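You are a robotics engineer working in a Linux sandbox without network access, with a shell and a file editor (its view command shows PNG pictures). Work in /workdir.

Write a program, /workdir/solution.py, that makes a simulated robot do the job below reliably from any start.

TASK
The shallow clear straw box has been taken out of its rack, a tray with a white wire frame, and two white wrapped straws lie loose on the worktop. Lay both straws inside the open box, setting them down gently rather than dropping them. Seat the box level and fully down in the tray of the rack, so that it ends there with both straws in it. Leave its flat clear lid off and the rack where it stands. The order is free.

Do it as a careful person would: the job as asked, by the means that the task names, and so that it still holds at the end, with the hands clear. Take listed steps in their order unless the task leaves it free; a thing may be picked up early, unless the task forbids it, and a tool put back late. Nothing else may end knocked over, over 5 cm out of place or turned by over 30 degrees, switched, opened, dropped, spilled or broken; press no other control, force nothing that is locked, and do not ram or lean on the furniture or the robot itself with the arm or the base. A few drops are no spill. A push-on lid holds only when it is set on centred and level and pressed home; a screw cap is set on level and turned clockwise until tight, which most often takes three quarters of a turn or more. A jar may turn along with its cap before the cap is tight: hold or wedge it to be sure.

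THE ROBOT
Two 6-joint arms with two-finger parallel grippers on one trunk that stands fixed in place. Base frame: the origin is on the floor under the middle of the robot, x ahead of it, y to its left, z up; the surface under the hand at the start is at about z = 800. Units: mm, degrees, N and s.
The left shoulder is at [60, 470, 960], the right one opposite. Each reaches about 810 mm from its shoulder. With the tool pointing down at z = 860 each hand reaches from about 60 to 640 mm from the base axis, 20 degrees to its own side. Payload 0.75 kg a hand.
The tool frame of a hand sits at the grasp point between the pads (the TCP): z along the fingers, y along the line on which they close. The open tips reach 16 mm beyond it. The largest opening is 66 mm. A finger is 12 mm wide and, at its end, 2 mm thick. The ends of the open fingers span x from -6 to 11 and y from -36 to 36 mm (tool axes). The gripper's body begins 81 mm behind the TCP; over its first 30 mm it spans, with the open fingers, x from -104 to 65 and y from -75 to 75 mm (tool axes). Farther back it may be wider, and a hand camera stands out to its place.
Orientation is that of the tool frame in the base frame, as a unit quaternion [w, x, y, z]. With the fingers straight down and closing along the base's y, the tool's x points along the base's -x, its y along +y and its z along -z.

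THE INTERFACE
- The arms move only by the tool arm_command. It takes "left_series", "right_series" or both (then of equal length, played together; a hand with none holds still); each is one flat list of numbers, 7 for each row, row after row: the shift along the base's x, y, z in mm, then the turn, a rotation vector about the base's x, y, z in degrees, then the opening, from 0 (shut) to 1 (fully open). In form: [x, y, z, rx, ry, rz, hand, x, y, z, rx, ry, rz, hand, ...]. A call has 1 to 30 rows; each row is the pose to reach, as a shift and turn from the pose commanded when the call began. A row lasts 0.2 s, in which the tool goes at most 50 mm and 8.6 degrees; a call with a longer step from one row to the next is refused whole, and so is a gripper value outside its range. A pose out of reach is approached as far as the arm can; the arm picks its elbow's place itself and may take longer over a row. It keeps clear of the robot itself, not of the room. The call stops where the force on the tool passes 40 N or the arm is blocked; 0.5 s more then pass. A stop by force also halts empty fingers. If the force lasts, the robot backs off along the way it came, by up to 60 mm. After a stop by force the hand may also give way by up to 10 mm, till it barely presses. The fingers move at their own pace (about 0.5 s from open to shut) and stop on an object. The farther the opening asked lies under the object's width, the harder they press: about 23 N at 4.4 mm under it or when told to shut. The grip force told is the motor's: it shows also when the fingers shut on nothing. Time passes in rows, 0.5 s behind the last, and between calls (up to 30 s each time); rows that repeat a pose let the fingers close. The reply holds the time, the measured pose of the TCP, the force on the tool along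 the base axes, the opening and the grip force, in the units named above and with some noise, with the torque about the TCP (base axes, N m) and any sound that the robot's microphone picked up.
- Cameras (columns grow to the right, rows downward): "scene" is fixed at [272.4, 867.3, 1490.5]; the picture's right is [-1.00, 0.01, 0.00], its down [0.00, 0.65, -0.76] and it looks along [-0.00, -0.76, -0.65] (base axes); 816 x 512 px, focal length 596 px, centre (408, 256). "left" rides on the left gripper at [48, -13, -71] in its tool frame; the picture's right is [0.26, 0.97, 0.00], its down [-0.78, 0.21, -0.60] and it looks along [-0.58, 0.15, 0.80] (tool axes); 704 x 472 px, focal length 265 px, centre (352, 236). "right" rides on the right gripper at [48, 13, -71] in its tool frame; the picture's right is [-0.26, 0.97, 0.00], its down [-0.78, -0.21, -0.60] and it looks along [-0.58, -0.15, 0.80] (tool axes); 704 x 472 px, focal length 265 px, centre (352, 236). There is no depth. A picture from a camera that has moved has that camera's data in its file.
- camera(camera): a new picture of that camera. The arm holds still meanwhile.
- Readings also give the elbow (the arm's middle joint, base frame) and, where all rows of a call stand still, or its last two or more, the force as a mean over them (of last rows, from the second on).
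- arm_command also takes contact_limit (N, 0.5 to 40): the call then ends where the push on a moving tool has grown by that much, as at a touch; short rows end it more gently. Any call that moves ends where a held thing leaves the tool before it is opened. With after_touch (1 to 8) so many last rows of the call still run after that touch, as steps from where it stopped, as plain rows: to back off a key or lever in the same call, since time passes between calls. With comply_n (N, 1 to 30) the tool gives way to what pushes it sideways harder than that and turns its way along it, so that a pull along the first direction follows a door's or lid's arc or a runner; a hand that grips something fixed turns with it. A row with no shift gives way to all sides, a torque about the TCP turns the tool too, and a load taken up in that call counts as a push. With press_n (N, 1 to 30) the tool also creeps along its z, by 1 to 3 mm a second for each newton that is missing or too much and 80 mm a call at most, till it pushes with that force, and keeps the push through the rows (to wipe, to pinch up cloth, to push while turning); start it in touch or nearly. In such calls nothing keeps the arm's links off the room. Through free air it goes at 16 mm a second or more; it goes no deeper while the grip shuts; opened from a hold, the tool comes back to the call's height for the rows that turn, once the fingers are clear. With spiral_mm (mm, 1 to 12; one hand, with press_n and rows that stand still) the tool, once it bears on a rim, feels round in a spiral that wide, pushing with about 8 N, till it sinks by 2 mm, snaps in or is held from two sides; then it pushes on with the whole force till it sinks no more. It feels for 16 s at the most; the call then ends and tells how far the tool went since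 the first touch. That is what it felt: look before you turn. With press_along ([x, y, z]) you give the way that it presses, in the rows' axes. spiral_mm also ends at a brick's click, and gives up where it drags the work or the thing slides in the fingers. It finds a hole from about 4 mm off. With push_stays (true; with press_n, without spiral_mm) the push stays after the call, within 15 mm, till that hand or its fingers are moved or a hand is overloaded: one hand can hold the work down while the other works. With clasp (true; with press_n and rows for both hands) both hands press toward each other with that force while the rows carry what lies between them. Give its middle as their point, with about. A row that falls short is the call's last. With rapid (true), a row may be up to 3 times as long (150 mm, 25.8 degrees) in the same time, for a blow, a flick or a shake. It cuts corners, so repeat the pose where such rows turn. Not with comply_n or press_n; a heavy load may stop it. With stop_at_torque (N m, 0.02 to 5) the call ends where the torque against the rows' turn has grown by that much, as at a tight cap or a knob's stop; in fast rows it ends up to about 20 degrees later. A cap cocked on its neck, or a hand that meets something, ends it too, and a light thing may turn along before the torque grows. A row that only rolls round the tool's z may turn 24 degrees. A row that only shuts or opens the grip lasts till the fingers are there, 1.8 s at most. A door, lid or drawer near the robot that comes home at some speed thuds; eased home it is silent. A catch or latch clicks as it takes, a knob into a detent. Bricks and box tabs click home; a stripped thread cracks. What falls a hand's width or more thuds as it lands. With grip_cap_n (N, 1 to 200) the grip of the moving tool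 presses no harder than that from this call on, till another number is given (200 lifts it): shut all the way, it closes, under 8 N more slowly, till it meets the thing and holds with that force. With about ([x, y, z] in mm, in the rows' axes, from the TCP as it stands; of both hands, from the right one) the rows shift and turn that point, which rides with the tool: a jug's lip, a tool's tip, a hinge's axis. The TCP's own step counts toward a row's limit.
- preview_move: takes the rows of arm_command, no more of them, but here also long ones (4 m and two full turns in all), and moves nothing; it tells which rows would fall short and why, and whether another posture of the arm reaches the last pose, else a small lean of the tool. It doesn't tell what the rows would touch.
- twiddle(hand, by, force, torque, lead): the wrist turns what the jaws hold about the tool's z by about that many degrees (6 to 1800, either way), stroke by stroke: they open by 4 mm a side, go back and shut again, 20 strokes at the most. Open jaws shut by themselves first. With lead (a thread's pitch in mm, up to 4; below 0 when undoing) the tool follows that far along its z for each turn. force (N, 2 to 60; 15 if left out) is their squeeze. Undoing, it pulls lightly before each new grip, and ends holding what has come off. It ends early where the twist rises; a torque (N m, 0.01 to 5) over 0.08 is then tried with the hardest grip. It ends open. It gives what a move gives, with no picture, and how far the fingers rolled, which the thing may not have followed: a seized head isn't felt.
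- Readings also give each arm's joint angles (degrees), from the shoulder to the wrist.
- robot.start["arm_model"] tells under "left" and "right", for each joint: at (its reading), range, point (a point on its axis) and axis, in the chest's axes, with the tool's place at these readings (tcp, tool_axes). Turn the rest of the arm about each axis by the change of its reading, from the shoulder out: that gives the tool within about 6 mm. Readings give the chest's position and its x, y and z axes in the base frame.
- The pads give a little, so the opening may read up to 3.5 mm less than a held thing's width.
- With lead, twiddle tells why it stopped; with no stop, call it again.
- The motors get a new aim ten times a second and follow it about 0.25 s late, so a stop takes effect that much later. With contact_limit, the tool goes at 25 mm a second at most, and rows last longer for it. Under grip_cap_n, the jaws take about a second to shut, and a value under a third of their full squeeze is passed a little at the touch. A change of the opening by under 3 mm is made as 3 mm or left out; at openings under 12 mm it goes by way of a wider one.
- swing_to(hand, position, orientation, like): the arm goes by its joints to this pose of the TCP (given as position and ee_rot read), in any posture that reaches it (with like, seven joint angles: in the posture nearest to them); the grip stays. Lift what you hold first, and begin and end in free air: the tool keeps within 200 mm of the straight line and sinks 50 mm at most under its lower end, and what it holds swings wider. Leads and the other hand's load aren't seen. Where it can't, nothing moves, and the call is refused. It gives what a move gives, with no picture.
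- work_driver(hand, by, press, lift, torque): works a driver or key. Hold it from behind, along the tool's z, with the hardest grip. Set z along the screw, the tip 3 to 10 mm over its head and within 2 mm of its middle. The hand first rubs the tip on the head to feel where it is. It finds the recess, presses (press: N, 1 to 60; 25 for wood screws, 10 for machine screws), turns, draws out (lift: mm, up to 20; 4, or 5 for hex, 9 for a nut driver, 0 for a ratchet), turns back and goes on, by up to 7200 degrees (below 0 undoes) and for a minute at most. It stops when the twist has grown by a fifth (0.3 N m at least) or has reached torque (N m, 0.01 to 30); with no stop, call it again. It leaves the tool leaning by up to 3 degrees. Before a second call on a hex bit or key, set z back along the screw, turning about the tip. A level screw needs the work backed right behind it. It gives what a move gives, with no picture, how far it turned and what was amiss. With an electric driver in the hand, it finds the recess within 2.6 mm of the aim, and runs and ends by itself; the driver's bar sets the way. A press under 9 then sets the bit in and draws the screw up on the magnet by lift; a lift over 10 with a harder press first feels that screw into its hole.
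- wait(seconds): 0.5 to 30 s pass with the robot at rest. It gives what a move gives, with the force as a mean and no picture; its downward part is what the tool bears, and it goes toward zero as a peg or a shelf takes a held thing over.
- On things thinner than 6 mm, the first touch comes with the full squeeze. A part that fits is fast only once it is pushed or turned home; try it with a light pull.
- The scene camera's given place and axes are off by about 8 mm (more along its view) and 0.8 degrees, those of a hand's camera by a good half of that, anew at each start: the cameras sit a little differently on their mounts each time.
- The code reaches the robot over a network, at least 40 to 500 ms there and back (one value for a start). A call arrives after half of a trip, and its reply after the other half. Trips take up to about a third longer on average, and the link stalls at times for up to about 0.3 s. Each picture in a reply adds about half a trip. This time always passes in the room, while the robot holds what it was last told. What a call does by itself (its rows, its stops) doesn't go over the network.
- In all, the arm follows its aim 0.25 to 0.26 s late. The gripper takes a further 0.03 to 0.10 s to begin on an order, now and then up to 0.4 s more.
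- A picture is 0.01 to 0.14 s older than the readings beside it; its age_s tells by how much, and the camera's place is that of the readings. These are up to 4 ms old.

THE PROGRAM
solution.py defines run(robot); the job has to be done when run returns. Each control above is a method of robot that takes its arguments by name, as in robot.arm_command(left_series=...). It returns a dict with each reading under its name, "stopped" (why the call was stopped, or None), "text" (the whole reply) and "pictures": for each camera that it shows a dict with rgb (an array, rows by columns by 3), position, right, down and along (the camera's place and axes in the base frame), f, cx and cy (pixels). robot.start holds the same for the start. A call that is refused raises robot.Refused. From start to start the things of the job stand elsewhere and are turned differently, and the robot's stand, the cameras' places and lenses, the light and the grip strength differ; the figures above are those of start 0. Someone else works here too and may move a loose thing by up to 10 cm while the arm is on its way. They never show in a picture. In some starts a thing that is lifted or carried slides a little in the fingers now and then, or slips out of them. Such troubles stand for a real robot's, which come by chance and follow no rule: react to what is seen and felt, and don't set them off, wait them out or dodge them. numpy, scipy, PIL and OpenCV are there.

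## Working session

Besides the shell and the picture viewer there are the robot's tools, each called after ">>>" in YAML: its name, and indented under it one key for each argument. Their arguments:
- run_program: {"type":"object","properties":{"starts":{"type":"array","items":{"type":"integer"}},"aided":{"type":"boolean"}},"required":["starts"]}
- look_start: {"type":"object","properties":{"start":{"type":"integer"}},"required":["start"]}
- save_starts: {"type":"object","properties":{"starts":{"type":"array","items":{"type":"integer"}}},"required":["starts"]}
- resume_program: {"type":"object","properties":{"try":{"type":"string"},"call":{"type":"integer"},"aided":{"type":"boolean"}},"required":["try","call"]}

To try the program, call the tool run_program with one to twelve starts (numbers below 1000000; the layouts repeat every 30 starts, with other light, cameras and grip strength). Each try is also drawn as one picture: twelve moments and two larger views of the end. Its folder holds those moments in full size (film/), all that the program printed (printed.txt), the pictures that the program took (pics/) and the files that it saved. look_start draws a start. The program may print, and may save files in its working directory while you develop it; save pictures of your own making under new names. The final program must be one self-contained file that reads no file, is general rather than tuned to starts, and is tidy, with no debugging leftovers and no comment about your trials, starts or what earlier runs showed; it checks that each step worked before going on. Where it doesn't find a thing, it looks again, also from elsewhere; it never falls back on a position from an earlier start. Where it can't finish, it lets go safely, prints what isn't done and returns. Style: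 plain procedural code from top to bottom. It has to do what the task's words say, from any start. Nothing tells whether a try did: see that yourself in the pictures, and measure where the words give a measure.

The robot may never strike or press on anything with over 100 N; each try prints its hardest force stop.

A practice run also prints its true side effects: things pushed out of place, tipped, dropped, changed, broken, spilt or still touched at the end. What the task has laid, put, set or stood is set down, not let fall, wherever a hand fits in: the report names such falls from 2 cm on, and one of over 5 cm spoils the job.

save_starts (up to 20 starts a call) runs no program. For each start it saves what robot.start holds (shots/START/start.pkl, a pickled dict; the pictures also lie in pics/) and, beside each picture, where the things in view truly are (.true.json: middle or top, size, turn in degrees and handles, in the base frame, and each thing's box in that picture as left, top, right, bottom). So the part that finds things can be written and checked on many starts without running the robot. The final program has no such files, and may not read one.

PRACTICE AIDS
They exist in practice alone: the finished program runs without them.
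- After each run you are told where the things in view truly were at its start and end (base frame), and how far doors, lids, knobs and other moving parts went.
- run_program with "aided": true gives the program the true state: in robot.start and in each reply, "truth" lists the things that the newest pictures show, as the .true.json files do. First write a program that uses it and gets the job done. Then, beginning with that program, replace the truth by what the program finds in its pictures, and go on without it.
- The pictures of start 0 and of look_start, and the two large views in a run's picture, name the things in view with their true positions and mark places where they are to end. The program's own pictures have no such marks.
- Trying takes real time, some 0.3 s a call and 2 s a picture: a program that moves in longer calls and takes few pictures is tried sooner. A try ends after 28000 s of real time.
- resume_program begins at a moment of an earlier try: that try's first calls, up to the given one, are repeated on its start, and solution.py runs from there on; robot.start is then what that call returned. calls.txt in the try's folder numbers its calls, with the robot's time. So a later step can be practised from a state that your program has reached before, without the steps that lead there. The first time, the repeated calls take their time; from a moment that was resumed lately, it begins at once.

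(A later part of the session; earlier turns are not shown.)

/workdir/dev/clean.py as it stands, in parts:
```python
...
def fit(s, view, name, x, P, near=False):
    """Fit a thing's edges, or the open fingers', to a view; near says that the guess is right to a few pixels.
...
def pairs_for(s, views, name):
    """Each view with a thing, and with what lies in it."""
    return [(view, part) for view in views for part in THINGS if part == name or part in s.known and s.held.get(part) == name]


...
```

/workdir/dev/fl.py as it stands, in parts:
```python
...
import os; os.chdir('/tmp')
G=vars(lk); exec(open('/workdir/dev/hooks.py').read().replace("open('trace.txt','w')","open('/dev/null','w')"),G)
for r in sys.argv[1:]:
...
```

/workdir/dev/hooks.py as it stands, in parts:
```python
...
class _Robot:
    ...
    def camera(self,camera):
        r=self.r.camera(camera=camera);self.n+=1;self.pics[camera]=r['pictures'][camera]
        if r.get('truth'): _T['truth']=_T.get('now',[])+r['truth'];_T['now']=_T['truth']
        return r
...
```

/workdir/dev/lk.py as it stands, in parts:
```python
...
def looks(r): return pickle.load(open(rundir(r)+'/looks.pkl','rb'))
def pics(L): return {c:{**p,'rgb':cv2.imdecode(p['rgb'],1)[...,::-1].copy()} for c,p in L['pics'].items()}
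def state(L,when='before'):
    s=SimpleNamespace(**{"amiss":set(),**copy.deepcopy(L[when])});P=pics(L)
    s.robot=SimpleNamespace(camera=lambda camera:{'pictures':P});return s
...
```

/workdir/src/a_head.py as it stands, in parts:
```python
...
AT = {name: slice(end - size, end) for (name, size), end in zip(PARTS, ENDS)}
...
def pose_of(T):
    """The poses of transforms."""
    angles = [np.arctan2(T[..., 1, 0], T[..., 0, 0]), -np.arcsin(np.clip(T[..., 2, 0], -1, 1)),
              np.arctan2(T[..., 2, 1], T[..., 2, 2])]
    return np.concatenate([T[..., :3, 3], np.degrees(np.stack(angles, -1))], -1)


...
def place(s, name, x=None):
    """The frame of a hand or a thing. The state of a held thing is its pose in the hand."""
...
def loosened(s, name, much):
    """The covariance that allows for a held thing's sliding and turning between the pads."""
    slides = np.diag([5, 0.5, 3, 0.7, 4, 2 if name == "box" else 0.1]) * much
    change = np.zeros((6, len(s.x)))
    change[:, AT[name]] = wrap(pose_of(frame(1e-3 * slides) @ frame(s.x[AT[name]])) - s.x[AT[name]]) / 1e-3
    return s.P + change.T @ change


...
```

```bash
cd /workdir && cat src/e_job.py; cat dev/hooks.py; cat dev/build.sh; cat dev/rp.py; cat dev/sub.py
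```

```text
# ---------------------------------------------------------------- the job

def inside(s, straw):
    """Whether a straw lies in the box, all of it under the rim."""
    T = frame(within(s, straw, "box"))
    return bool(np.all(np.abs(T[:2, 3]) < [55, 45]) and T[2, 3] + 76 * abs(T[2, 1]) < 28)


def seated(s):
    """Whether the box stands level on the tray's floor."""
    feet = carry(frame(within(s, "box", "rack")), FEET)
    return bool(np.all(np.abs(feet - [0, 0, TRAY_FLOOR]) < [72, 94, 6]))


def still_to_do(s):
    """The things that aren't known to be where they belong."""
    straws = [straw for straw in STRAWS if not ({straw, "box"} <= s.known and inside(s, straw))]
    return straws + ["box"] * (not ({"box", "rack"} <= s.known and seated(s)))


def sort_straws(s):
    """Straws that lie in the box go where the box goes."""
    for straw in STRAWS:
        if {straw, "box"} <= s.known and s.held.get(straw) not in HANDS:
            hold(s, straw, "box" if inside(s, straw) else None)


def inspect(s, name, hand, near=None):
    """Look closely at where a thing is believed to be. Tells whether it was seen."""
    target = place(s, name)[:3, 3] + [0, 0, 20]
    travel(s, hand, viewpoint(s, hand, target, HANDLING[kind(name)].range, hand_pose(s, hand) if near is None else near))
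    if s.opening[hand] < OPEN:
        fingers(s, hand, OPEN)
    seen = look(s, [hand], hunt=[name])
    sort_straws(s)
    return name in seen


def survey(s):
    """Find all things from where the hands are parked. For those that don't show, look again from near the box
    and from along the worktop."""
    missing = set(THINGS).difference(look(s, HANDS, hunt=THINGS))
    spots = [place(s, "box")[:2, 3]] * ("box" in s.known | s.handled)
    for x, y in spots + [(400, 50), (400, 250), (380, -180), (330, 380), (480, 180)]:
        if missing:
            hand = "left" if y > 0 else "right"
            s.known -= missing - {"rack"}
            travel(s, hand, viewpoint(s, hand, np.array([x, y, TABLE]), 260, hand_pose(s, hand)))
            missing = missing.difference(look(s, [hand], hunt=missing))
            park(s, hand)
    sort_straws(s)


def pick_up(s, name, hand, grip):
    """Take a thing in this grip, after a close look at it, and lift it."""
    how = HANDLING[kind(name)]
    up = np.array([0, 0, how.hover, 0, 0, 0])

    def grasp():
        return unwound(hand, pose_of(place(s, name) @ inv(grip)))

    planned = grasp()
    seen = inspect(s, name, hand, planned + up)
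    for _ in range(3):
        if not seen or distance(grasp(), planned) > 25:
            raise Setback(f"the {name} is no longer where it was")
        travel(s, hand, grasp() + up)
        seen = look(s, [hand], hunt=[name]).get(name, ())
        if hand in seen and distance(grasp() + up, hand_pose(s, hand)) < 14:
            break
    else:
        raise Setback(f"the {hand} hand does not get over the {name}")
    if name in STRAWS:
        fingers(s, hand, 0)                             # from shut, the jaws go by whole millimetres
    fingers(s, hand, how.gape)
    settle(s, hand, grasp() + 0.6 * up)
    s.handled.add(name)
    if name == "box":
        settle(s, hand, grasp())
        fingers(s, hand, 0)
    else:
        settle(s, hand, grasp() + 0.25 * up)
        touch_down(s, hand, grasp())
        lift_off(s, hand)
        pinch(s, hand)
    if not gripped(s, hand, name):
        raise Setback(f"the fingers have missed the {name}")
    s.origin = place(s, name)
    hold(s, name, hand)
    doubt(s, name, [1, 6, 1, 4, 1, 1.5])                # closing has centred the thing between the pads and turned it in line
    observe(s, lambda x: pose_of(frame(x[..., AT[name]]) @ inv(grip))[..., [1, 3]], [0.7, 0.7])
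    move(s, hand, [lifted(s, hand, name, place(s, name), frame(s.x[AT[name]]))], pace=8)
    check_grip(s, hand, name)


def line_up(s, name, hand, spot, base):
    """Bring the held thing over a spot in the frame of base, and correct by sight until it is there.
    The other hand lends its camera."""
    helper = HANDS[1 - HANDS.index(hand)]

    def above():
        return lifted(s, hand, name, place(s, base) @ spot, frame(s.x[AT[name]]))

    seen = ()
    for attempt in range(6):
        if attempt == 0 or distance(above(), hand_pose(s, hand)) > 20:
            travel(s, hand, above(), name)
        settle(s, hand, above(), 3)
        check_grip(s, hand, name)
        if base not in seen or name not in seen:
            target = place(s, name)[:3, 3] + [0, 0, 20 * (name == "box")]
            travel(s, helper, viewpoint(s, helper, target, HANDLING["box"].range, hand_pose(s, helper)))
        s.P = loosened(s, name, 0.3 if name in seen else 1)
        seen = look(s, [hand, helper], hunt=[] if base in seen else [base])
        trusted = name in seen or attempt > 1 and (name not in s.amiss or s.tries[name] > 1)
        if base in seen and trusted and distance(above(), hand_pose(s, hand)) < 7:
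            return settle(s, hand, above())
    raise Setback(f"the {name} does not get over its place")


def set_down(s, name, hand, T):
    """Lower the held thing until it rests at the frame T, and let go."""
    pose = unwound(hand, pose_of(T @ inv(frame(s.x[AT[name]]))))
    if room(s, hand, pose[None], HANDLING[kind(name)].release, name)[0] < 0:
        raise Setback(f"there is no room to set the {name} down")
    settle(s, hand, pose + [0, 0, 10, 0, 0, 0], 2.5)
    touch_down(s, hand, pose - [0, 0, 1, 0, 0, 0])
    let_go(s, hand)


def let_go(s, hand):
    """Open the fingers a little and lift them clear. What they held lies below them, or has to be sought."""
    opening = max(s.reply[f"{hand}_opening"], s.opening[hand]) + 8
    for name in [name for name in THINGS if s.held.get(name) == hand]:
        hold(s, name, None)
        x, y, _, yaw, _, _ = s.x[AT[name]]
        rest = [x, y, support(s, name, (x, y)), yaw, 0, 0]
        s.x, s.P = reset(s.x, s.P, name, rest, [3, 3, 0.5, 2, 0.4, 0.4])
        opening = max(opening, HANDLING[kind(name)].release)
        if not gripped(s, hand, name):
            s.known.discard(name)
        for straw in [straw for straw in STRAWS if s.held.get(straw) == name]:
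            doubt(s, straw, np.array([1, 1, 0, 0.7, 0, 0]) * (1 if name in s.known else 8))
    fingers(s, hand, min(opening, OPEN))
    if hand_pose(s, hand)[2] < TABLE + 75:
        rise(s, hand, TABLE + 80 - hand_pose(s, hand)[2])


def transfer(s, name):
    """Take a straw into the box, or the box into the tray or, failing that, to a spot from which it gets there."""
    base = "rack" if name == "box" else "box"
    s.tries[name] += 1
    if not {name, "box", "rack"} <= s.known:
        raise Setback("not found: " + ", ".join(sorted(set(THINGS) - s.known)))
    frames, costs = goals(s, name)
    plan = choose(s, name, HANDS, frames, costs)
    if name == "box" and (plan is None or plan[0] > 6 + 2 * s.stopovers):
        spots, onward = stopovers(s)
        detour = choose(s, name, HANDS, spots, onward + 3)
        if detour and (plan is None or detour[0] < plan[0]):
            plan, frames = detour, spots
            s.stopovers += 1
    if plan is None:
        raise Setback(f"there is no way to take the {name} where it belongs")
    _, hand, grip, k = plan
    spot = inv(place(s, base)) @ frames[k]
    pick_up(s, name, hand, grip)
    line_up(s, name, hand, spot, base)
    set_down(s, name, hand, place(s, base) @ spot)
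    inspect(s, name, hand)


def recover(s):
    """Put back whatever a hand still holds or, if that has failed, set it down where it is. Park the hands."""
    for hand in HANDS:
        for name in THINGS:
            if s.held.get(name) == hand and gripped(s, hand, name):
                origin, s.origin = s.origin, None
                if origin is not None:
                    travel(s, hand, lifted(s, hand, name, origin, frame(s.x[AT[name]])), name)
                under = place(s, name) @ [*within(s, hand, name)[:2], 0, 1]
                with suppress(Setback):                 # a stop on the way down is a landing, too
                    touch_down(s, hand, hand_pose(s, hand) - [0, 0, under[2] - support(s, name, under), 0, 0, 0])
        if s.opening[hand] < OPEN:
            let_go(s, hand)
    for hand in HANDS:
        park(s, hand)


def draw_back(s, hand):
    """Take a hand up and toward its shoulder, away from whatever stands on the worktop."""
    q = s.q[hand]
    if q[2] < 12:                                       # tipping the wrist first makes a straight elbow fold the right way
        straight = q + q[2] * np.array([0, 0.5, -1, 0, 0.5, 0])
        send(s, hand, straight + [[0, 0, 0, 0, 7, 0], [0, -5, 8, 0, 3, 0], [0, -11, 16, 0, -3, 0]], [OPEN])
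    start = hand_pose(s, hand)
    inward = (SHOULDER[hand] - start[:3])[:2]
    swing(s, hand, start + [*(50 * inward / norm(inward)), np.clip(1080 - start[2], 0, 45), 0, 0, 0])


def run(robot):
    s = first_belief(robot)
    for hand in HANDS:
        fit_fingers(s, hand, robot.start["pictures"][hand])
        with suppress(Setback, robot.Refused):
            draw_back(s, hand)
    setbacks = 0
    for rounds_left in range(16, -1, -1):
        try:
            recover(s)
            if setbacks >= 3 and rounds_left > 2:
                forget(s)
                setbacks = 0
            survey(s)
            if not still_to_do(s):
                break
            if rounds_left > 1:
                transfer(s, min(still_to_do(s), key=lambda name: s.tries[name] // 4))
                setbacks = 0
        except (Setback, robot.Refused) as setback:
            print("Setback:", setback)
            setbacks += 1
    print("Not done: " + ", ".join(still_to_do(s)) if still_to_do(s) else "Both straws lie in the box, and the box is seated.")


# ================================================================ development hooks
import pickle, time, copy
np.set_printoptions(suppress=True, linewidth=200, precision=1)
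_LOG=[];_T={'truth':{}};_OUT=open('trace.txt','w')
def _p(*a):
    print(*a,file=_OUT,flush=True)
def _wrap(name,after):
    f=globals()[name]
    def g(*a,**k):
        t=time.process_time()
        try: r=f(*a,**k)
        except Exception as e:
            _p('   !',name,repr(e)[:200]);raise
        after(r,time.process_time()-t,*a,**k);return r
    globals()[name]=g
def _state(s):
    return {k:copy.deepcopy(v) for k,v in vars(s).items() if k not in('robot','reply')}|{'reply':{k:v for k,v in s.reply.items() if k not in('pictures',)}}
def _true(name,truth,est):
    out=[]
    for t in truth or []:
        k={'wrapped straw':'straw','clear straw box':'box'}.get(t['name'],'rack' if t['name']=='cup rack' and 'top' in t else None)
        if k==kind(name):
            c=np.array(t.get('centre',t.get('top')),float);h={'straw':3,'box':20,'rack':4}[k]
            m=carry(frame(est),np.array([[0,0,h]]))[0]
            out.append(np.r_[m-c,wrap(est[3]-t['yaw'],360 if k=='rack' else 180),t.get('tilt',0)])
    return min(out,key=lambda e:norm(e[:4])) if out else None
class _Robot:
    def __init__(self,r): self.r=r;self.start=r.start;self.Refused=r.Refused;self.pics={};self.n=0
    def camera(self,camera):
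        r=self.r.camera(camera=camera);self.n+=1;self.pics[camera]=r['pictures'][camera]
        if r.get('truth'): _T['truth']=_T.get('now',[])+r['truth'];_T['now']=_T['truth']
        return r
    def swing_to(self,**k):
        self.n+=1;return self.r.swing_to(**k)
    def arm_command(self,**k):
        self.n+=1;return self.r.arm_command(**k)
_look=look;_track=track;_seek=seek
def track(s,views,name):
    r=_track(s,views,name);_T.setdefault('fits',{}).setdefault(name,[]).append('t%d/%.1f'%(r.score,r.share));return r
def seek(s,views,name):
    r=_seek(s,views,name);b=sorted(r,key=lambda f:-f.score);out=[]
    for f in b:
        if all(norm(place(s,name,f.x)[:3,3]-place(s,name,g.x)[:3,3])>4 or abs(wrap(f.x[AT[name]][3]-g.x[AT[name]][3]))>5 for g in out): out.append(f)
    _T.setdefault('fits',{}).setdefault(name,[]).append('['+' '.join('%d'%f.score for f in out[:3])+']');return r
def look(s,hands,hunt=()):
    cameras=['scene',*hands]
    before=_state(s);_T['now']=[];_T['fits']={};t=time.process_time()
    seen=_look(s,hands,hunt)
    _p('#%d LOOK %d'%(s.robot.n,len(_LOG)),cameras,'hunt',list(hunt),'%.1fs'%(time.process_time()-t))
    for n in THINGS:
        if n in s.known:
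            p=pose_of(place(s,n));e=_true(n,_T['truth'],p)
            _p('     %-6s'%n[:6],''.join(c[0] if c in seen.get(n,()) else '-' for c in ('scene','left','right')),p,s.held.get(n,''),' '.join(_T['fits'].get(n,[])),'' if e is None else 'ERR %s'%e)
        elif n in _T['fits']: _p('     %-6s'%n[:6],'unknown',' '.join(_T['fits'][n]))
    pics={c:{k:(cv2.imencode('.png',v[...,::-1])[1] if k=='rgb' else v) for k,v in s.robot.pics[c].items()} for c in cameras}
    _LOG.append(dict(before=before,after=_state(s),pics=pics,cameras=list(cameras),hunt=list(hunt),seen=seen,truth=_T['truth'],n=s.robot.n))
    return seen
def _moved(r,t,s,hand,way,pace=22):
    g=unwound(hand,np.array(way)[-1]);_p('#%d move'%s.robot.n,hand[0],g,'err',hand_pose(s,hand)-g,'F',s.reply[hand+'_ft_force'],'op',s.reply[hand+'_opening'],s.reply[hand+'_grasp_force'],'t',s.reply['clock'])
_wrap('move',_moved)
_wrap('fingers',lambda r,t,s,hand,opening:_p('#%d fingers'%s.robot.n,hand[0],opening,'->',s.reply[hand+'_opening'],s.reply[hand+'_grasp_force'],hand_pose(s,hand)))
_wrap('choose',lambda r,t,s,name,*a:_p('CHOOSE',name,None if r is None else ('%.1f'%r[0],r[1],pose_of(inv(r[2])),pose_of(a[1][r[3]])),'%.1fs'%t))
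_wrap('route',lambda r,t,s,hand,*a:_p('   route',hand[0],'least %.2f'%r[1],'%.1fs'%t) if r[1]<.8 else None)
_wrap('pinch',lambda r,t,s,hand:_p('#%d pinch'%s.robot.n,'%.2f'%s.opening[hand],'->',s.reply[hand+'_opening'],s.reply[hand+'_grasp_force'],hand_pose(s,hand)))
_register=register
def register(s,view,names):
    h=view.camera;a=pose_of(place(s,h));v=np.trace(s.P[AT[h],AT[h]]);_register(s,view,names);d=wrap(pose_of(place(s,h))-a)
    for k in _T['fits'].values():
        if k[-1]!='|': k.append('|')
    if norm(d[:3])>3 or norm(d[3:])>1.5 or np.trace(s.P[AT[h],AT[h]])>v+.01: _p('   register',h,d,'ANEW' if np.trace(s.P[AT[h],AT[h]])>v+.01 else '')
_wrap('swing',lambda r,t,s,hand,pose:_moved(r,t,s,hand,[pose]))
_touch=touch_down
def touch_down(s,hand,pose):
    k=len(_SENT);r=_touch(s,hand,pose)
    _p('#%d touch'%s.robot.n,hand[0],pose,r,'z',np.array([x['z1']-pose[2] for x in _SENT[k:]]),'Fz',np.array([x['F'][2] for x in _SENT[k:]]),'err',hand_pose(s,hand)-unwound(hand,pose))
    return r
_SENT=[];_send=send
def send(s,hand,commands,openings):
    rec=dict(hand=hand,q0=s.q[hand].copy(),c0=s.command[hand].copy(),commands=np.array(commands),held=dict(s.held),t0=s.reply['clock'],z=hand_pose(s,hand)[2])
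    try: _send(s,hand,commands,openings)
    finally:
        rec.update(q=s.q[hand].copy(),t=s.reply['clock'],stopped=s.reply.get('stopped'),z1=hand_pose(s,hand)[2],F=s.reply[hand+'_ft_force']);_SENT.append(rec)
        if len(openings)>1: _p('   jaws',np.round(openings,2).tolist(),s.reply[hand+'_opening'],s.reply[hand+'_grasp_force'],'%.1fs'%(rec['t']-rec['t0']))
_run=run
def run(robot):
    try: _run(_Robot(robot))
    finally: pickle.dump(_LOG,open('looks.pkl','wb'));pickle.dump(_SENT,open('sent.pkl','wb'))
_wrap('watch_box',lambda r,t,s,hand:_p('   watch %.1f'%r))
#!/bin/bash
cd /workdir
cat src/a_head.py src/b_vision.py src/c_plan.py src/d_move.py src/e_job.py > dev/clean.py
if [ "$1" = dev ]; then cat dev/clean.py dev/hooks.py > solution.py; else cp dev/clean.py solution.py; fi
python -m py_compile solution.py && wc -l solution.py
"""replay looks offline: rp.py [-t] RUN i j ...   (-t: make a let-go thing's prior tight)"""
import sys; sys.path.insert(0,'/workdir/dev')
import lk; from lk import *
import os; os.chdir('/tmp')
G=vars(lk); exec(open('/workdir/dev/hooks.py').read().replace("open('trace.txt','w')","sys.stdout"),G)
A=[a for a in sys.argv[1:] if a[0]!='-']
r=A[0];LL=looks(r);ims=[];lab=[]
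for i in map(int,A[1:]):
    L=LL[i];s=state(L);P=pics(L)
    if '-t' in sys.argv:
        for n in s.known:
            if n not in s.held and s.P[AT[n],AT[n]][2,2]>8: s.x,s.P=reset(s.x,s.P,n,s.x[AT[n]],[3,3,.5,2,.4,.4])
    s.robot=G['_Robot'](SimpleNamespace(start=None,Refused=None,camera=lambda camera:{'pictures':P,'truth':L['truth']}))
    G['look'](s,[c for c in L['cameras'] if c!='scene'],L['hunt'])
    f=next((a[2:] for a in sys.argv if a.startswith('-f')),0)
    if f!=0:
        for c in L['cameras']: ims.append(shot(L,c,s,focus={'1':STRAWS[0],'2':STRAWS[1]}.get(f,f or None)));lab.append('%s %d %s'%(r,i,c))
if ims: sheet(ims,2 if len(ims)<7 else 3,'/workdir/dev/v.png',lab,1 if len(ims)<7 else .75)
A,B,C,D,E,H=['/workdir/'+f for f in ('src/a_head.py','src/b_vision.py','src/c_plan.py','src/d_move.py','src/e_job.py','dev/hooks.py')]
def sub(path, old, new, count=1):
    t=open(path).read()
    assert t.count(old)>=1,(path,old)
    open(path,'w').write(t.replace(old,new,count))
def between(path,a,b,new):
    t=open(path).read();i=t.index(a);j=t.index(b,i) if b else len(t)
    open(path,'w').write(t[:i]+new+t[j:])
```

```bash
cd /workdir && cp -r src src_v8 && cat dev/lk.py && for s in 42 53; do echo == $s; grep -n -B14 -A3 'slid in' runs/071_start$s/trace.txt | cut -c1-200; done
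```

```text
import sys,time,pickle,glob,copy; sys.path.insert(0,'/workdir/dev')
from sheet import sheet
exec(''.join(open('/workdir/src/'+f+'.py').read() for f in ('a_head','b_vision','c_plan','d_move','e_job')))
np.set_printoptions(suppress=True,linewidth=220,precision=1)
def rundir(r):
    a,_,b=str(r).partition('s'); return sorted(glob.glob('/workdir/runs/%03d_start%s'%(int(a),b or '*')))[0]
def looks(r): return pickle.load(open(rundir(r)+'/looks.pkl','rb'))
def pics(L): return {c:{**p,'rgb':cv2.imdecode(p['rgb'],1)[...,::-1].copy()} for c,p in L['pics'].items()}
def state(L,when='before'):
    s=SimpleNamespace(**{"amiss":set(),**copy.deepcopy(L[when])});P=pics(L)
    s.robot=SimpleNamespace(camera=lambda camera:{'pictures':P});return s
COL={'rack':(0,200,255),'box':(0,255,0),'first straw':(255,0,0),'second straw':(255,0,255),'left':(255,255,0),'right':(255,255,0)}
def drawfit(im,s,v,n,x,col,txt='',k=1,o=(0,0)):
    e=outline(inv(camera_frame(s,v.camera,x))@place(s,n,x),EDGES[kind(n)])[0];e=e[e[...,2].min(1)>15];uv=(pixels(v,e)+.5-o)*k-.5
    for a,b in uv:
        if max(np.abs(a).max(),np.abs(b).max())>1e4: continue
        a,b=a+(b-a)*.3,a+(b-a)*.7;cv2.line(im,(a*16).astype(int),(b*16).astype(int),col,1,cv2.LINE_AA,4)
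    if len(uv) and txt:cv2.putText(im,txt,uv[0,0].astype(int),0,.45,col,1,cv2.LINE_AA)
def shot(L,c,s=None,draw=True,focus=None):
    s=s or state(L,'after');p=pics(L)[c];v=make_view(s,c,p);im=p['rgb'];k,o=1,(0,0)
    if focus:
        m=pixels(v,carry(inv(camera_frame(s,c,s.x))@place(s,focus),np.array([[0,0,15.]])))[0];k=3 if c=='scene' else 2
        w,h=704//k,472//k;o=np.clip(m-[w/2,h/2],0,[im.shape[1]-w,im.shape[0]-h]).astype(int)
        im=cv2.resize(im[o[1]:o[1]+h,o[0]:o[0]+w],None,fx=k,fy=k,interpolation=cv2.INTER_CUBIC)
    im=np.ascontiguousarray(im)
    if draw:
        for n in s.known: drawfit(im,s,v,n,s.x,COL[n],k=k,o=o)
    return im
if __name__=='__main__':
    A=sys.argv[1:];draw='-n' not in A;focus=next((a[2:] for a in A if a.startswith('-f')),None)
    focus={'1':STRAWS[0],'2':STRAWS[1]}.get(focus,focus);ims=[];lab=[]
    for a in A:
        if a[0]=='-': continue
        r,items=a.split(':');LL=looks(r)
        for it in items.split(','):
            i=int(it.rstrip('lrs'));L=LL[i]
            for c in L['cameras']:
                if it[-1].isdigit() or c[0] in it: ims.append(shot(L,c,draw=draw,focus=focus));lab.append('%s %d %s'%(r,i,c))
    sheet(ims,2 if len(ims)<7 else 3,'/workdir/dev/v.png',lab,1 if len(ims)<7 else .75)
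== 42
235-   watch 32.1
236-#186 move r [380.5   2.5 873.4 158.9  -0.2  -0.2] err [ 0.   1.5  2.  -0.   0.2 -0.4] F [12.9, 17.1, 1.6] op 2.1 32.8 t 411.4
237-#189 LOOK 27 ['scene', 'left', 'right'] hunt [] 4.7s
238-     rack   sl- [418.5 -98.1 798.9  89.8  -0.2   0.2]  t194/1.0 | t245/1.0 ERR [-1.5  1.9 -1.1 -0.2  0. ]
239-     box    s-- [360.7 -50.9 836.   68.9   0.4  -0.1] right t126/0.7 ERR [-3.2  2.2 -3.  -0.1  1. ]
240-     first  s-- [ 354.9  -63.   840.3 -130.7   -0.3    0.7] box t35/0.7 ERR [-4.1  3.  -1.7  0.3  1. ]
241-     second s-- [366.1 -34.1 840.   48.7   0.7  -0.7] box t38/0.6 ERR [-4.9  2.9 -3.  -0.3  1. ]
242-   watch 35.5
243-#190 move r [392.4 -10.5 874.2 165.9  -0.2  -0.2] err [-0.8  0.2 -0.3  0.1 -0.1  0.1] F [13.7, 17.7, 1.4] op 2.1 32.6 t 418.5
244-#193 LOOK 28 ['scene', 'left', 'right'] hunt [] 5.4s
245-     rack   sl- [418.4 -98.  798.9  89.9  -0.2   0.2]  t173/0.9 | t224/0.9 ERR [-1.6  2.  -1.1 -0.1  0. ]
246-     box    s-- [389.1 -70.3 822.1  74.7  -1.4 -10.4] right t100/0.8 ERR [  3.5  -0.8 -16.3  -1.3   1. ]
247-     first  s-- [ 383.6  -88.2  825.9 -121.7    4.3   10. ] box t41/0.9 ERR [  5.1  -5.1 -16.2   2.3   1. ]
248-     second s-- [383.9 -52.6 824.9  57.5  -4.   -9.9] box t35/0.7 ERR [ -2.6   0.5 -17.2   1.5   1. ]
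249:   ! watch_box Setback('the box has slid in the fingers')
250-#212 touch r [391.5 -10.6 851.2 165.9  -0.2  -0.2] None z [17.4 16.7 16.5 16.3 16.2 15.3 13.  12.7 11.7 11.4  9.4  8.5  8.   6.2  5.2  3.7  2.5  2.   2.2] Fz [ 3.4 -1.4  3.   2.3  3.3  5.1  2.7  4
251-#213 fingers r 16 -> 16.1 0.0 [391.2 -12.2 853.6 166.2  -0.3   0.1]
252-#214 move r [391.2 -12.2 880.  166.2  -0.3   0.1] err [ 0.7 -0.   0.4 -0.2  0.3 -0.4] F [7.0, 9.7, -1.0] op 16.1 0.1 t 442.1
== 53
305-   watch 33.1
306-#262 move r [346.5 -34.1 869.1  40.2  14.5   0.1] err [ 0.6 -0.3 -1.7 -0.   0.   0. ] F [14.3, 21.4, -0.3] op 2.3 21.9 t 538.6
307-#265 LOOK 35 ['scene', 'left', 'right'] hunt [] 5.3s
308-     rack   sl- [ 397.7 -150.4  799.9   83.9   -0.2   -0.7]  t126/0.8 | t148/0.8 ERR [ 1.6  1.6 -0.1 -0.1  0. ]
309-     box    s-r [358.7 -96.5 834.7 129.8  -2.8  -0.3] right t117/0.9 ERR [-0.8  2.7  1.7 -0.2  1. ]
310-     first  s-r [ 369.2 -108.   837.8  -69.8    3.4   -0.6] box t50/0.9 ERR [-0.7  1.8  0.8 -0.8  1. ]
311-     second s-r [353.2 -87.5 839.1 110.4  -3.3   0.7] box t46/0.9 ERR [1.3 2.3 1.1 0.4 1. ]
312-   watch 31.6
313-#266 move r [357.7 -33.5 868.5  25.5  14.5   0.1] err [ 1.   0.1 -1.9 -0.1 -0.2 -0. ] F [5.5, 7.3, -2.1] op 2.3 22.4 t 547.2
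314-#269 LOOK 36 ['scene', 'left', 'right'] hunt [] 5.3s
315-     rack   slr [ 397.6 -150.4  800.    83.9   -0.2   -0.7]  t131/0.8 | t168/0.8 ERR [ 1.6  1.6 -0.  -0.1  0. ]
316-     box    s-- [348.4 -93.8 817.  116.  -10.7   9.7] right t73/0.9 ERR [ -0.9   4.4 -16.7   1.    1. ]
317-     first  s-- [ 347.2 -108.4  819.9  -83.1    7.5  -12.6] box t40/0.9 ERR [-13.1   3.3 -16.2   0.9   1. ]
318-     second s-- [346.3 -82.9 822.5  97.9  -7.7  12.6] box t13/0.3 ERR [ -2.    4.8 -14.6   1.9   1. ]
319:   ! watch_box Setback('the box has slid in the fingers')
320-#288 touch r [357.4 -32.8 843.   25.4  14.4   0. ] None z [21.7 18.  15.9 15.5 14.3 14.2 13.9 13.4 12.5 11.7 11.2  9.4  9.   8.9  8.   7.8  7.6  7.5  7.2] Fz [ 3.1  3.9 -1.6 -0.3  0.5  2.1  2.1  2
321-#289 fingers r 16 -> 16.3 0.0 [357.7 -32.4 852.   25.2  14.5   0.1]
322-#290 move r [357.7 -32.4 880.   25.2  14.5   0.1] err [-0.1  0.3  3.2  0.  -0.2  0. ] F [-0.9, 0.4, -0.2] op 16.3 0.1 t 572.2
```

```bash
cd /workdir && export OMP_NUM_THREADS=1 OPENBLAS_NUM_THREADS=1 && python dev/lk.py 71s42:28 71s53:36
```

```text
(no output)
```

View /workdir/dev/v.png

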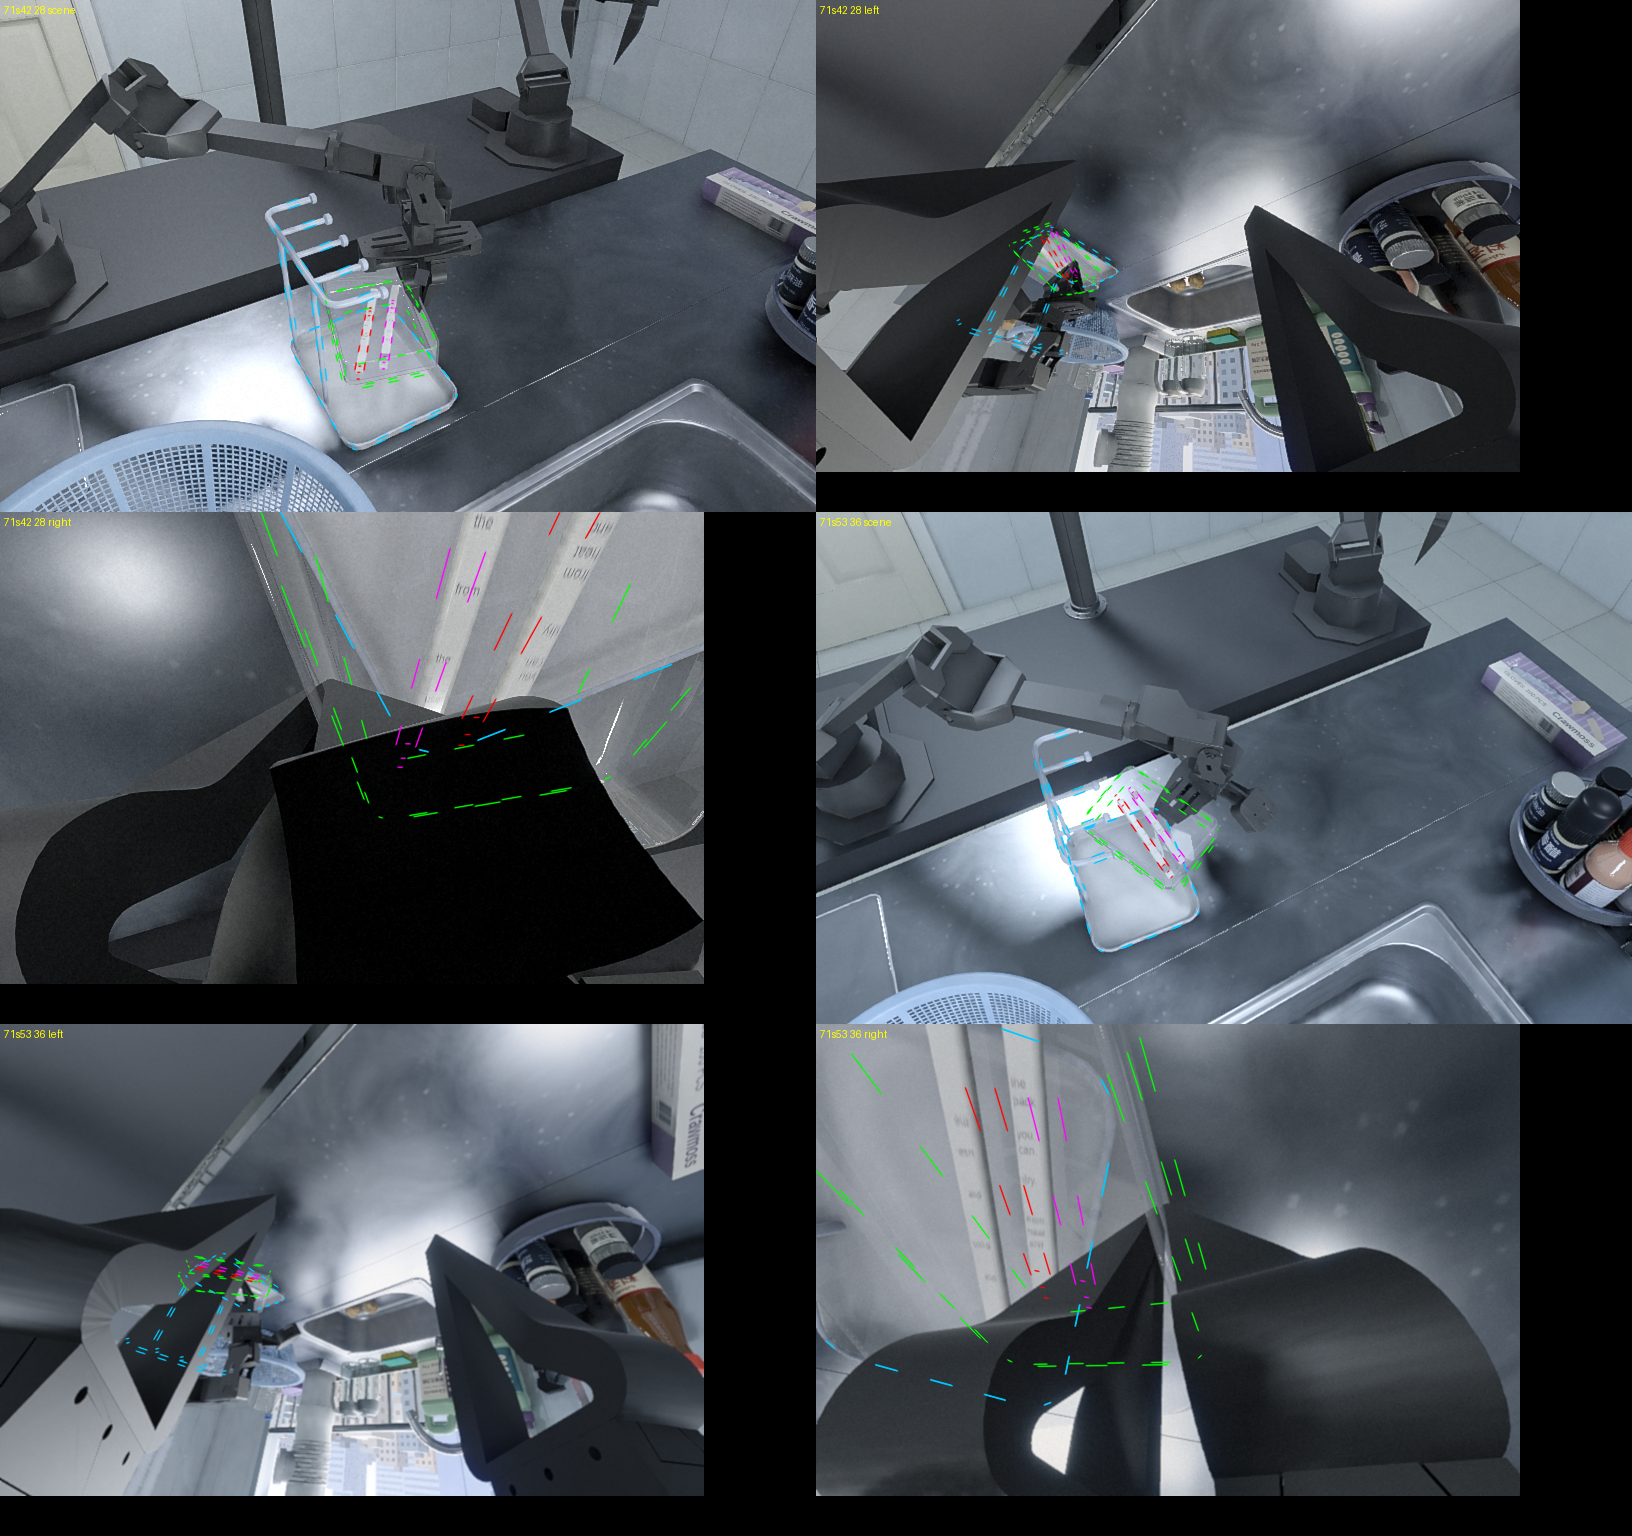

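```bash
cd /workdir && export OMP_NUM_THREADS=1 OPENBLAS_NUM_THREADS=1 && cat > dev/tb.py <<'EOF'
"""candidates of the held box's track: tb.py RUN i..."""
import sys; sys.path.insert(0,'/workdir/dev')
import lk; from lk import *
import os; os.chdir('/tmp')
G=vars(lk); exec(open('/workdir/dev/hooks.py').read().replace("open('trace.txt','w')","open('/dev/null','w')"),G)
A=sys.argv[1:]
LL=looks(A[0])
t0=G['track']
def tr(s,views,name):
    if name=='box' and name in s.held:
        pairs=pairs_for(s,views,name)
        print('prior in hand',s.x[AT['box']],'sig',np.sqrt(np.diag(s.P[AT['box'],AT['box']])),'ERR',G['_true']('box',G['_T']['truth'],pose_of(place(s,'box'))))
        for lab,P in (('tight',s.P),('wide',loosened(s,name,3))):
            for k in range(len(pairs)):
                x,PP=s.x,P;sc=[]
                for v,part in pairs[k:]+pairs[:k]:
                    f=fit(s,v,part,x,PP);x,PP=f.x,f.P;sc.append((v.camera[0]+part[0],f.score,part))
                tot=sum(a if p=='box' else max(a,0) for _,a,p in sc)
                print(lab,'%4d'%tot,' '.join('%s%d'%(n,a) for n,a,_ in sc),x[AT['box']]-s.x[AT['box']],'ERR',G['_true']('box',G['_T']['truth'],pose_of(place(s,'box',x))))
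    return t0(s,views,name)
G['track']=tr
for i in map(int,A[1:]):
    L=LL[i];s=state(L);P=pics(L)
    s.robot=G['_Robot'](SimpleNamespace(start=None,Refused=None,camera=lambda camera:{'pictures':P,'truth':L['truth']}))
    print('---',i);G['look'](s,[c for c in L['cameras'] if c!='scene'],L['hunt'])
EOF
python dev/tb.py 71s42 27 28; python dev/tb.py 71s53 36
```

```text
--- 27
prior in hand [ -2.7  58.8 -38.3 -90.3   0.7  -0.5] sig [2.6 1.  2.  0.4 0.8 1.3] ERR [-1.8  1.5 -2.6 -0.4  1. ]
tight  122 sb57 sf29 ss27 lb1 lf0 ls0 rb0 rf0 rs5 [ 1.4  0.1 -0.2  0.3  0.4  0.3] ERR [-3.1  2.1 -2.9 -0.1  1. ]
tight  124 sf29 ss27 lb1 lf0 ls4 rb0 rf0 rs5 sb56 [ 1.3  0.2 -0.2  0.3  0.4  0.2] ERR [-3.   2.1 -2.9 -0.1  1. ]
tight  126 ss27 lb1 lf0 ls4 rb0 rf0 rs5 sb57 sf29 [ 1.4  0.1 -0.2  0.3  0.4  0.3] ERR [-3.1  2.1 -2.9 -0.1  1. ]
tight  120 lb1 lf0 ls2 rb0 rf0 rs0 sb57 sf29 ss27 [ 1.4  0.1 -0.2  0.3  0.4  0.3] ERR [-3.1  2.1 -2.9 -0.1  1. ]
tight  120 lf0 ls2 rb0 rf0 rs0 sb57 sf29 ss27 lb1 [ 1.4  0.1 -0.2  0.3  0.4  0.3] ERR [-3.1  2.1 -2.9 -0.1  1. ]
tight  120 ls2 rb0 rf0 rs0 sb57 sf29 ss27 lb1 lf0 [ 1.4  0.1 -0.2  0.3  0.4  0.3] ERR [-3.1  2.1 -2.9 -0.1  1. ]
tight  117 rb0 rf0 rs0 sb57 sf29 ss27 lb1 lf0 ls0 [ 1.4  0.1 -0.2  0.3  0.4  0.3] ERR [-3.1  2.1 -2.9 -0.1  1. ]
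tight  117 rf0 rs0 sb57 sf29 ss27 lb1 lf0 ls0 rb0 [ 1.4  0.1 -0.2  0.3  0.4  0.3] ERR [-3.1  2.1 -2.9 -0.1  1. ]
tight  117 rs0 sb57 sf29 ss27 lb1 lf0 ls0 rb0 rf0 [ 1.4  0.1 -0.2  0.3  0.4  0.3] ERR [-3.1  2.1 -2.9 -0.1  1. ]
wide  121 sb62 sf27 ss27 lb0 lf-7 ls1 rb0 rf0 rs3 [ 16.7  -1.  -12.5   0.6  -1.    2.3] ERR [-16.4   8.  -15.2   0.2   1. ]
wide   97 sf25 ss28 lb1 lf0 ls-2 rb0 rf0 rs0 sb41 [ 13.3   1.7 -17.4   0.6   2.3  -2.3] ERR [-15.3   6.  -20.2   0.2   1. ]
wide  128 ss26 lb1 lf3 ls-1 rb0 rf0 rs5 sb63 sf27 [ 16.3  -1.  -12.1   0.6  -1.    2.2] ERR [-16.    7.9 -14.8   0.2   1. ]
wide  124 lb1 lf0 ls2 rb0 rf0 rs3 sb62 sf27 ss27 [ 16.7  -1.  -12.5   0.6  -1.    2.3] ERR [-16.4   8.  -15.2   0.2   1. ]
wide  123 lf0 ls2 rb0 rf0 rs3 sb62 sf27 ss27 lb0 [ 16.7  -1.  -12.5   0.6  -1.    2.3] ERR [-16.4   8.  -15.2   0.2   1. ]
wide  123 ls2 rb0 rf0 rs3 sb62 sf27 ss27 lb0 lf-7 [ 16.7  -1.  -12.5   0.6  -1.    2.3] ERR [-16.4   8.  -15.2   0.2   1. ]
wide  121 rb0 rf0 rs3 sb62 sf27 ss27 lb0 lf-7 ls1 [ 16.7  -1.  -12.5   0.6  -1.    2.3] ERR [-16.4   8.  -15.2   0.2   1. ]
wide  121 rf0 rs3 sb62 sf27 ss27 lb0 lf-7 ls1 rb0 [ 16.7  -1.  -12.5   0.6  -1.    2.3] ERR [-16.4   8.  -15.2   0.2   1. ]
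wide  121 rs3 sb62 sf27 ss27 lb0 lf-7 ls1 rb0 rf0 [ 16.7  -1.  -12.5   0.6  -1.    2.3] ERR [-16.4   8.  -15.2   0.2   1. ]
--- 28
prior in hand [ -1.1  58.9 -38.6 -90.    1.   -0. ] sig [2.7 1.  2.  0.4 0.8 1.3] ERR [-3.8  1.4 -2.8 -0.1  1. ]
tight   85 sb25 sf24 ss25 lb0 lf6 ls0 rb0 rf0 rs3 [-0.3 -0.6 -0.2 -0.2 -0.3 -0.1] ERR [-3.3  2.1 -2.9 -0.3  1. ]
tight   84 sf24 ss33 lb1 lf2 ls0 rb0 rf0 rs0 sb23 [-4.8 -0.3 -0.6 -0.3  0.2 -2.9] ERR [ 0.2  1.1 -3.5 -0.4  1. ]
tight   77 ss25 lb0 lf0 ls0 rb0 rf0 rs2 sb25 sf24 [-0.3 -0.6 -0.2 -0.2 -0.3 -0.2] ERR [-3.4  2.1 -3.  -0.3  1. ]
tight   79 lb0 lf0 ls-1 rb0 rf0 rs3 sb25 sf24 ss25 [-0.3 -0.6 -0.2 -0.2 -0.3 -0.1] ERR [-3.3  2.1 -2.9 -0.3  1. ]
tight   78 lf0 ls-1 rb0 rf0 rs3 sb25 sf24 ss25 lb0 [-0.3 -0.6 -0.2 -0.2 -0.3 -0.1] ERR [-3.3  2.1 -2.9 -0.3  1. ]
tight   85 ls-1 rb0 rf0 rs3 sb25 sf24 ss25 lb0 lf6 [-0.3 -0.6 -0.2 -0.2 -0.3 -0.1] ERR [-3.3  2.1 -2.9 -0.3  1. ]
tight   85 rb0 rf0 rs3 sb25 sf24 ss25 lb0 lf6 ls0 [-0.3 -0.6 -0.2 -0.2 -0.3 -0.1] ERR [-3.3  2.1 -2.9 -0.3  1. ]
tight   85 rf0 rs3 sb25 sf24 ss25 lb0 lf6 ls0 rb0 [-0.3 -0.6 -0.2 -0.2 -0.3 -0.1] ERR [-3.3  2.1 -2.9 -0.3  1. ]
tight   85 rs3 sb25 sf24 ss25 lb0 lf6 ls0 rb0 rf0 [-0.3 -0.6 -0.2 -0.2 -0.3 -0.1] ERR [-3.3  2.1 -2.9 -0.3  1. ]
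wide  115 sb50 sf29 ss32 lb0 lf2 ls-1 rb0 rf0 rs0 [-11.   -0.4 -13.3  -1.2  -2.2 -10.5] ERR [  3.3  -0.7 -16.4  -1.3   1. ]
wide   85 sf31 ss31 lb-4 lf1 ls-1 rb0 rf0 rs0 sb25 [-10.7   0.6 -17.3  -1.9  -0.7 -16.7] ERR [  0.8  -0.4 -21.   -2.    1. ]
wide   80 ss33 lb0 lf3 ls-4 rb0 rf-2 rs0 sb13 sf30 [ -3.6   1.7 -10.7  -2.1  -0.1 -18.1] ERR [ -6.7   0.5 -14.5  -2.2   1. ]
wide  112 lb0 lf-7 ls-2 rb0 rf0 rs-3 sb50 sf29 ss32 [-11.   -0.4 -13.3  -1.2  -2.2 -10.5] ERR [  3.3  -0.7 -16.4  -1.3   1. ]
wide  111 lf-7 ls-2 rb0 rf0 rs-3 sb50 sf29 ss32 lb0 [-11.   -0.4 -13.3  -1.2  -2.2 -10.5] ERR [  3.3  -0.7 -16.4  -1.3   1. ]
wide  114 ls-2 rb0 rf0 rs-3 sb50 sf29 ss32 lb0 lf2 [-11.   -0.4 -13.3  -1.2  -2.2 -10.5] ERR [  3.3  -0.7 -16.4  -1.3   1. ]
wide  114 rb0 rf0 rs-3 sb50 sf29 ss32 lb0 lf2 ls-1 [-11.   -0.4 -13.3  -1.2  -2.2 -10.5] ERR [  3.3  -0.7 -16.4  -1.3   1. ]
wide  115 rf0 rs-3 sb50 sf29 ss32 lb0 lf2 ls-1 rb0 [-11.   -0.4 -13.3  -1.2  -2.2 -10.5] ERR [  3.3  -0.7 -16.4  -1.3   1. ]
wide  115 rs-3 sb50 sf29 ss32 lb0 lf2 ls-1 rb0 rf0 [-11.   -0.4 -13.3  -1.2  -2.2 -10.5] ERR [  3.3  -0.7 -16.4  -1.3   1. ]
--- 36
prior in hand [-21.7 -55.1 -39.8  90.4  -2.9 -14.7] sig [1.9 0.9 1.4 0.5 0.9 1.3] ERR [-0.6  3.2  0.3 -0.   1. ]
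tight   71 sb15 sf32 ss9 lb-1 lf0 ls0 rb0 rf9 rs5 [ 0.9 -1.3 -0.4 -0.2  1.  -0.2] ERR [ 0.5  2.5 -0.5  0.1  1. ]
tight   73 sf31 ss9 lb2 lf0 ls0 rb0 rf8 rs5 sb14 [ 0.8 -1.3 -0.4 -0.2  1.  -0.1] ERR [ 0.5  2.5 -0.4  0.1  1. ]
tight   70 ss9 lb2 lf0 ls0 rb0 rf5 rs5 sb15 sf32 [ 0.8 -1.4 -0.3 -0.2  1.  -0.2] ERR [ 0.5  2.4 -0.4  0.1  1. ]
tight   73 lb2 lf0 ls0 rb0 rf6 rs7 sb15 sf32 ss9 [ 0.8 -1.4 -0.3 -0.2  1.  -0.2] ERR [ 0.5  2.4 -0.4  0.1  1. ]
tight   69 lf0 ls0 rb0 rf6 rs7 sb15 sf32 ss9 lb-1 [ 0.8 -1.4 -0.3 -0.2  1.  -0.2] ERR [ 0.5  2.4 -0.4  0.1  1. ]
tight   69 ls0 rb0 rf6 rs7 sb15 sf32 ss9 lb-1 lf0 [ 0.8 -1.4 -0.3 -0.2  1.  -0.2] ERR [ 0.5  2.4 -0.4  0.1  1. ]
tight   69 rb0 rf6 rs7 sb15 sf32 ss9 lb-1 lf0 ls0 [ 0.8 -1.4 -0.3 -0.2  1.  -0.2] ERR [ 0.5  2.4 -0.4  0.1  1. ]
tight   70 rf6 rs7 sb15 sf32 ss9 lb-1 lf0 ls0 rb0 [ 0.8 -1.4 -0.3 -0.2  1.  -0.2] ERR [ 0.5  2.4 -0.4  0.1  1. ]
tight   73 rs7 sb15 sf32 ss9 lb-1 lf0 ls0 rb0 rf9 [ 0.9 -1.3 -0.4 -0.2  1.  -0.2] ERR [ 0.5  2.5 -0.5  0.1  1. ]
wide   72 sb36 sf29 ss9 lb-3 lf0 ls0 rb-3 rf3 rs-1 [  0.5   3.8 -16.5   3.   -7.3  10.3] ERR [ -1.    4.3 -16.6   1.    1. ]
wide   81 sf28 ss4 lb1 lf0 ls0 rb0 rf6 rs6 sb34 [  0.4   3.  -13.2   1.7  -7.7   0.1] ERR [ -3.3   2.2 -13.   -0.3   1. ]
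wide   79 ss-9 lb2 lf0 ls0 rb0 rf5 rs5 sb36 sf29 [  0.3   3.8 -16.7   3.   -7.2  10.6] ERR [ -1.2   4.3 -16.8   1.    1. ]
wide   88 lb2 lf0 ls0 rb0 rf5 rs5 sb36 sf29 ss9 [  0.5   3.8 -16.5   3.   -7.3  10.3] ERR [ -1.    4.3 -16.6   1.    1. ]
wide   83 lf0 ls0 rb0 rf5 rs5 sb36 sf29 ss9 lb-3 [  0.5   3.8 -16.5   3.   -7.3  10.3] ERR [ -1.    4.3 -16.6   1.    1. ]
wide   83 ls0 rb0 rf5 rs5 sb36 sf29 ss9 lb-3 lf0 [  0.5   3.8 -16.5   3.   -7.3  10.3] ERR [ -1.    4.3 -16.6   1.    1. ]
wide   83 rb0 rf5 rs5 sb36 sf29 ss9 lb-3 lf0 ls0 [  0.5   3.8 -16.5   3.   -7.3  10.3] ERR [ -1.    4.3 -16.6   1.    1. ]
wide   80 rf5 rs5 sb36 sf29 ss9 lb-3 lf0 ls0 rb-3 [  0.5   3.8 -16.5   3.   -7.3  10.3] ERR [ -1.    4.3 -16.6   1.    1. ]
wide   78 rs5 sb36 sf29 ss9 lb-3 lf0 ls0 rb-3 rf3 [  0.5   3.8 -16.5   3.   -7.3  10.3] ERR [ -1.    4.3 -16.6   1.    1. ]
```

```bash
cd /workdir && for s in 53 55; do echo == $s; grep -B34 'does not get over' runs/071_start$s/trace.txt | grep -E 'LOOK|left t|right t' | cut -c1-170; done; for s in 42 45; do echo == $s; grep -B16 'no longer' runs/071_start$s/trace.txt | cut -c1-170; done; grep -h 'watch ' runs/071_*/trace.txt | tr -d '\n' | sed 's/ *watch//g'
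```

```text
== 53
== 55
== 42
== 45
 31.0 30.6 45.1 43.8 44.1 42.5 41.5 38.5 37.0 33.4 37.8 37.2 38.1 27.7 27.5 30.7 27.8 38.7 33.5 32.3 33.3 33.3 28.7 32.1 35.5 48.6 46.7 38.2 34.5 34.2 31.2 31.3 31.8 32.2 30.8 31.4 33.4 33.4 30.9 33.0 31.3 30.3 29.5 31.1 29.7 29.1 30.3 29.6 29.1 27.0 30.9 33.4 31.9 32.0 30.5 16.0 22.6 31.0 29.0 20.9 25.1 26.9 30.6 34.7 33.4 38.0 39.8 33.5 31.1 33.4 33.1 31.6 41.1 36.3 24.1 22.6 31.6 23.7 26.7 30.8 34.3 35.8 32.9 29.7 26.0 24.8 31.2 31.5 27.3 31.7 30.1 31.5
```

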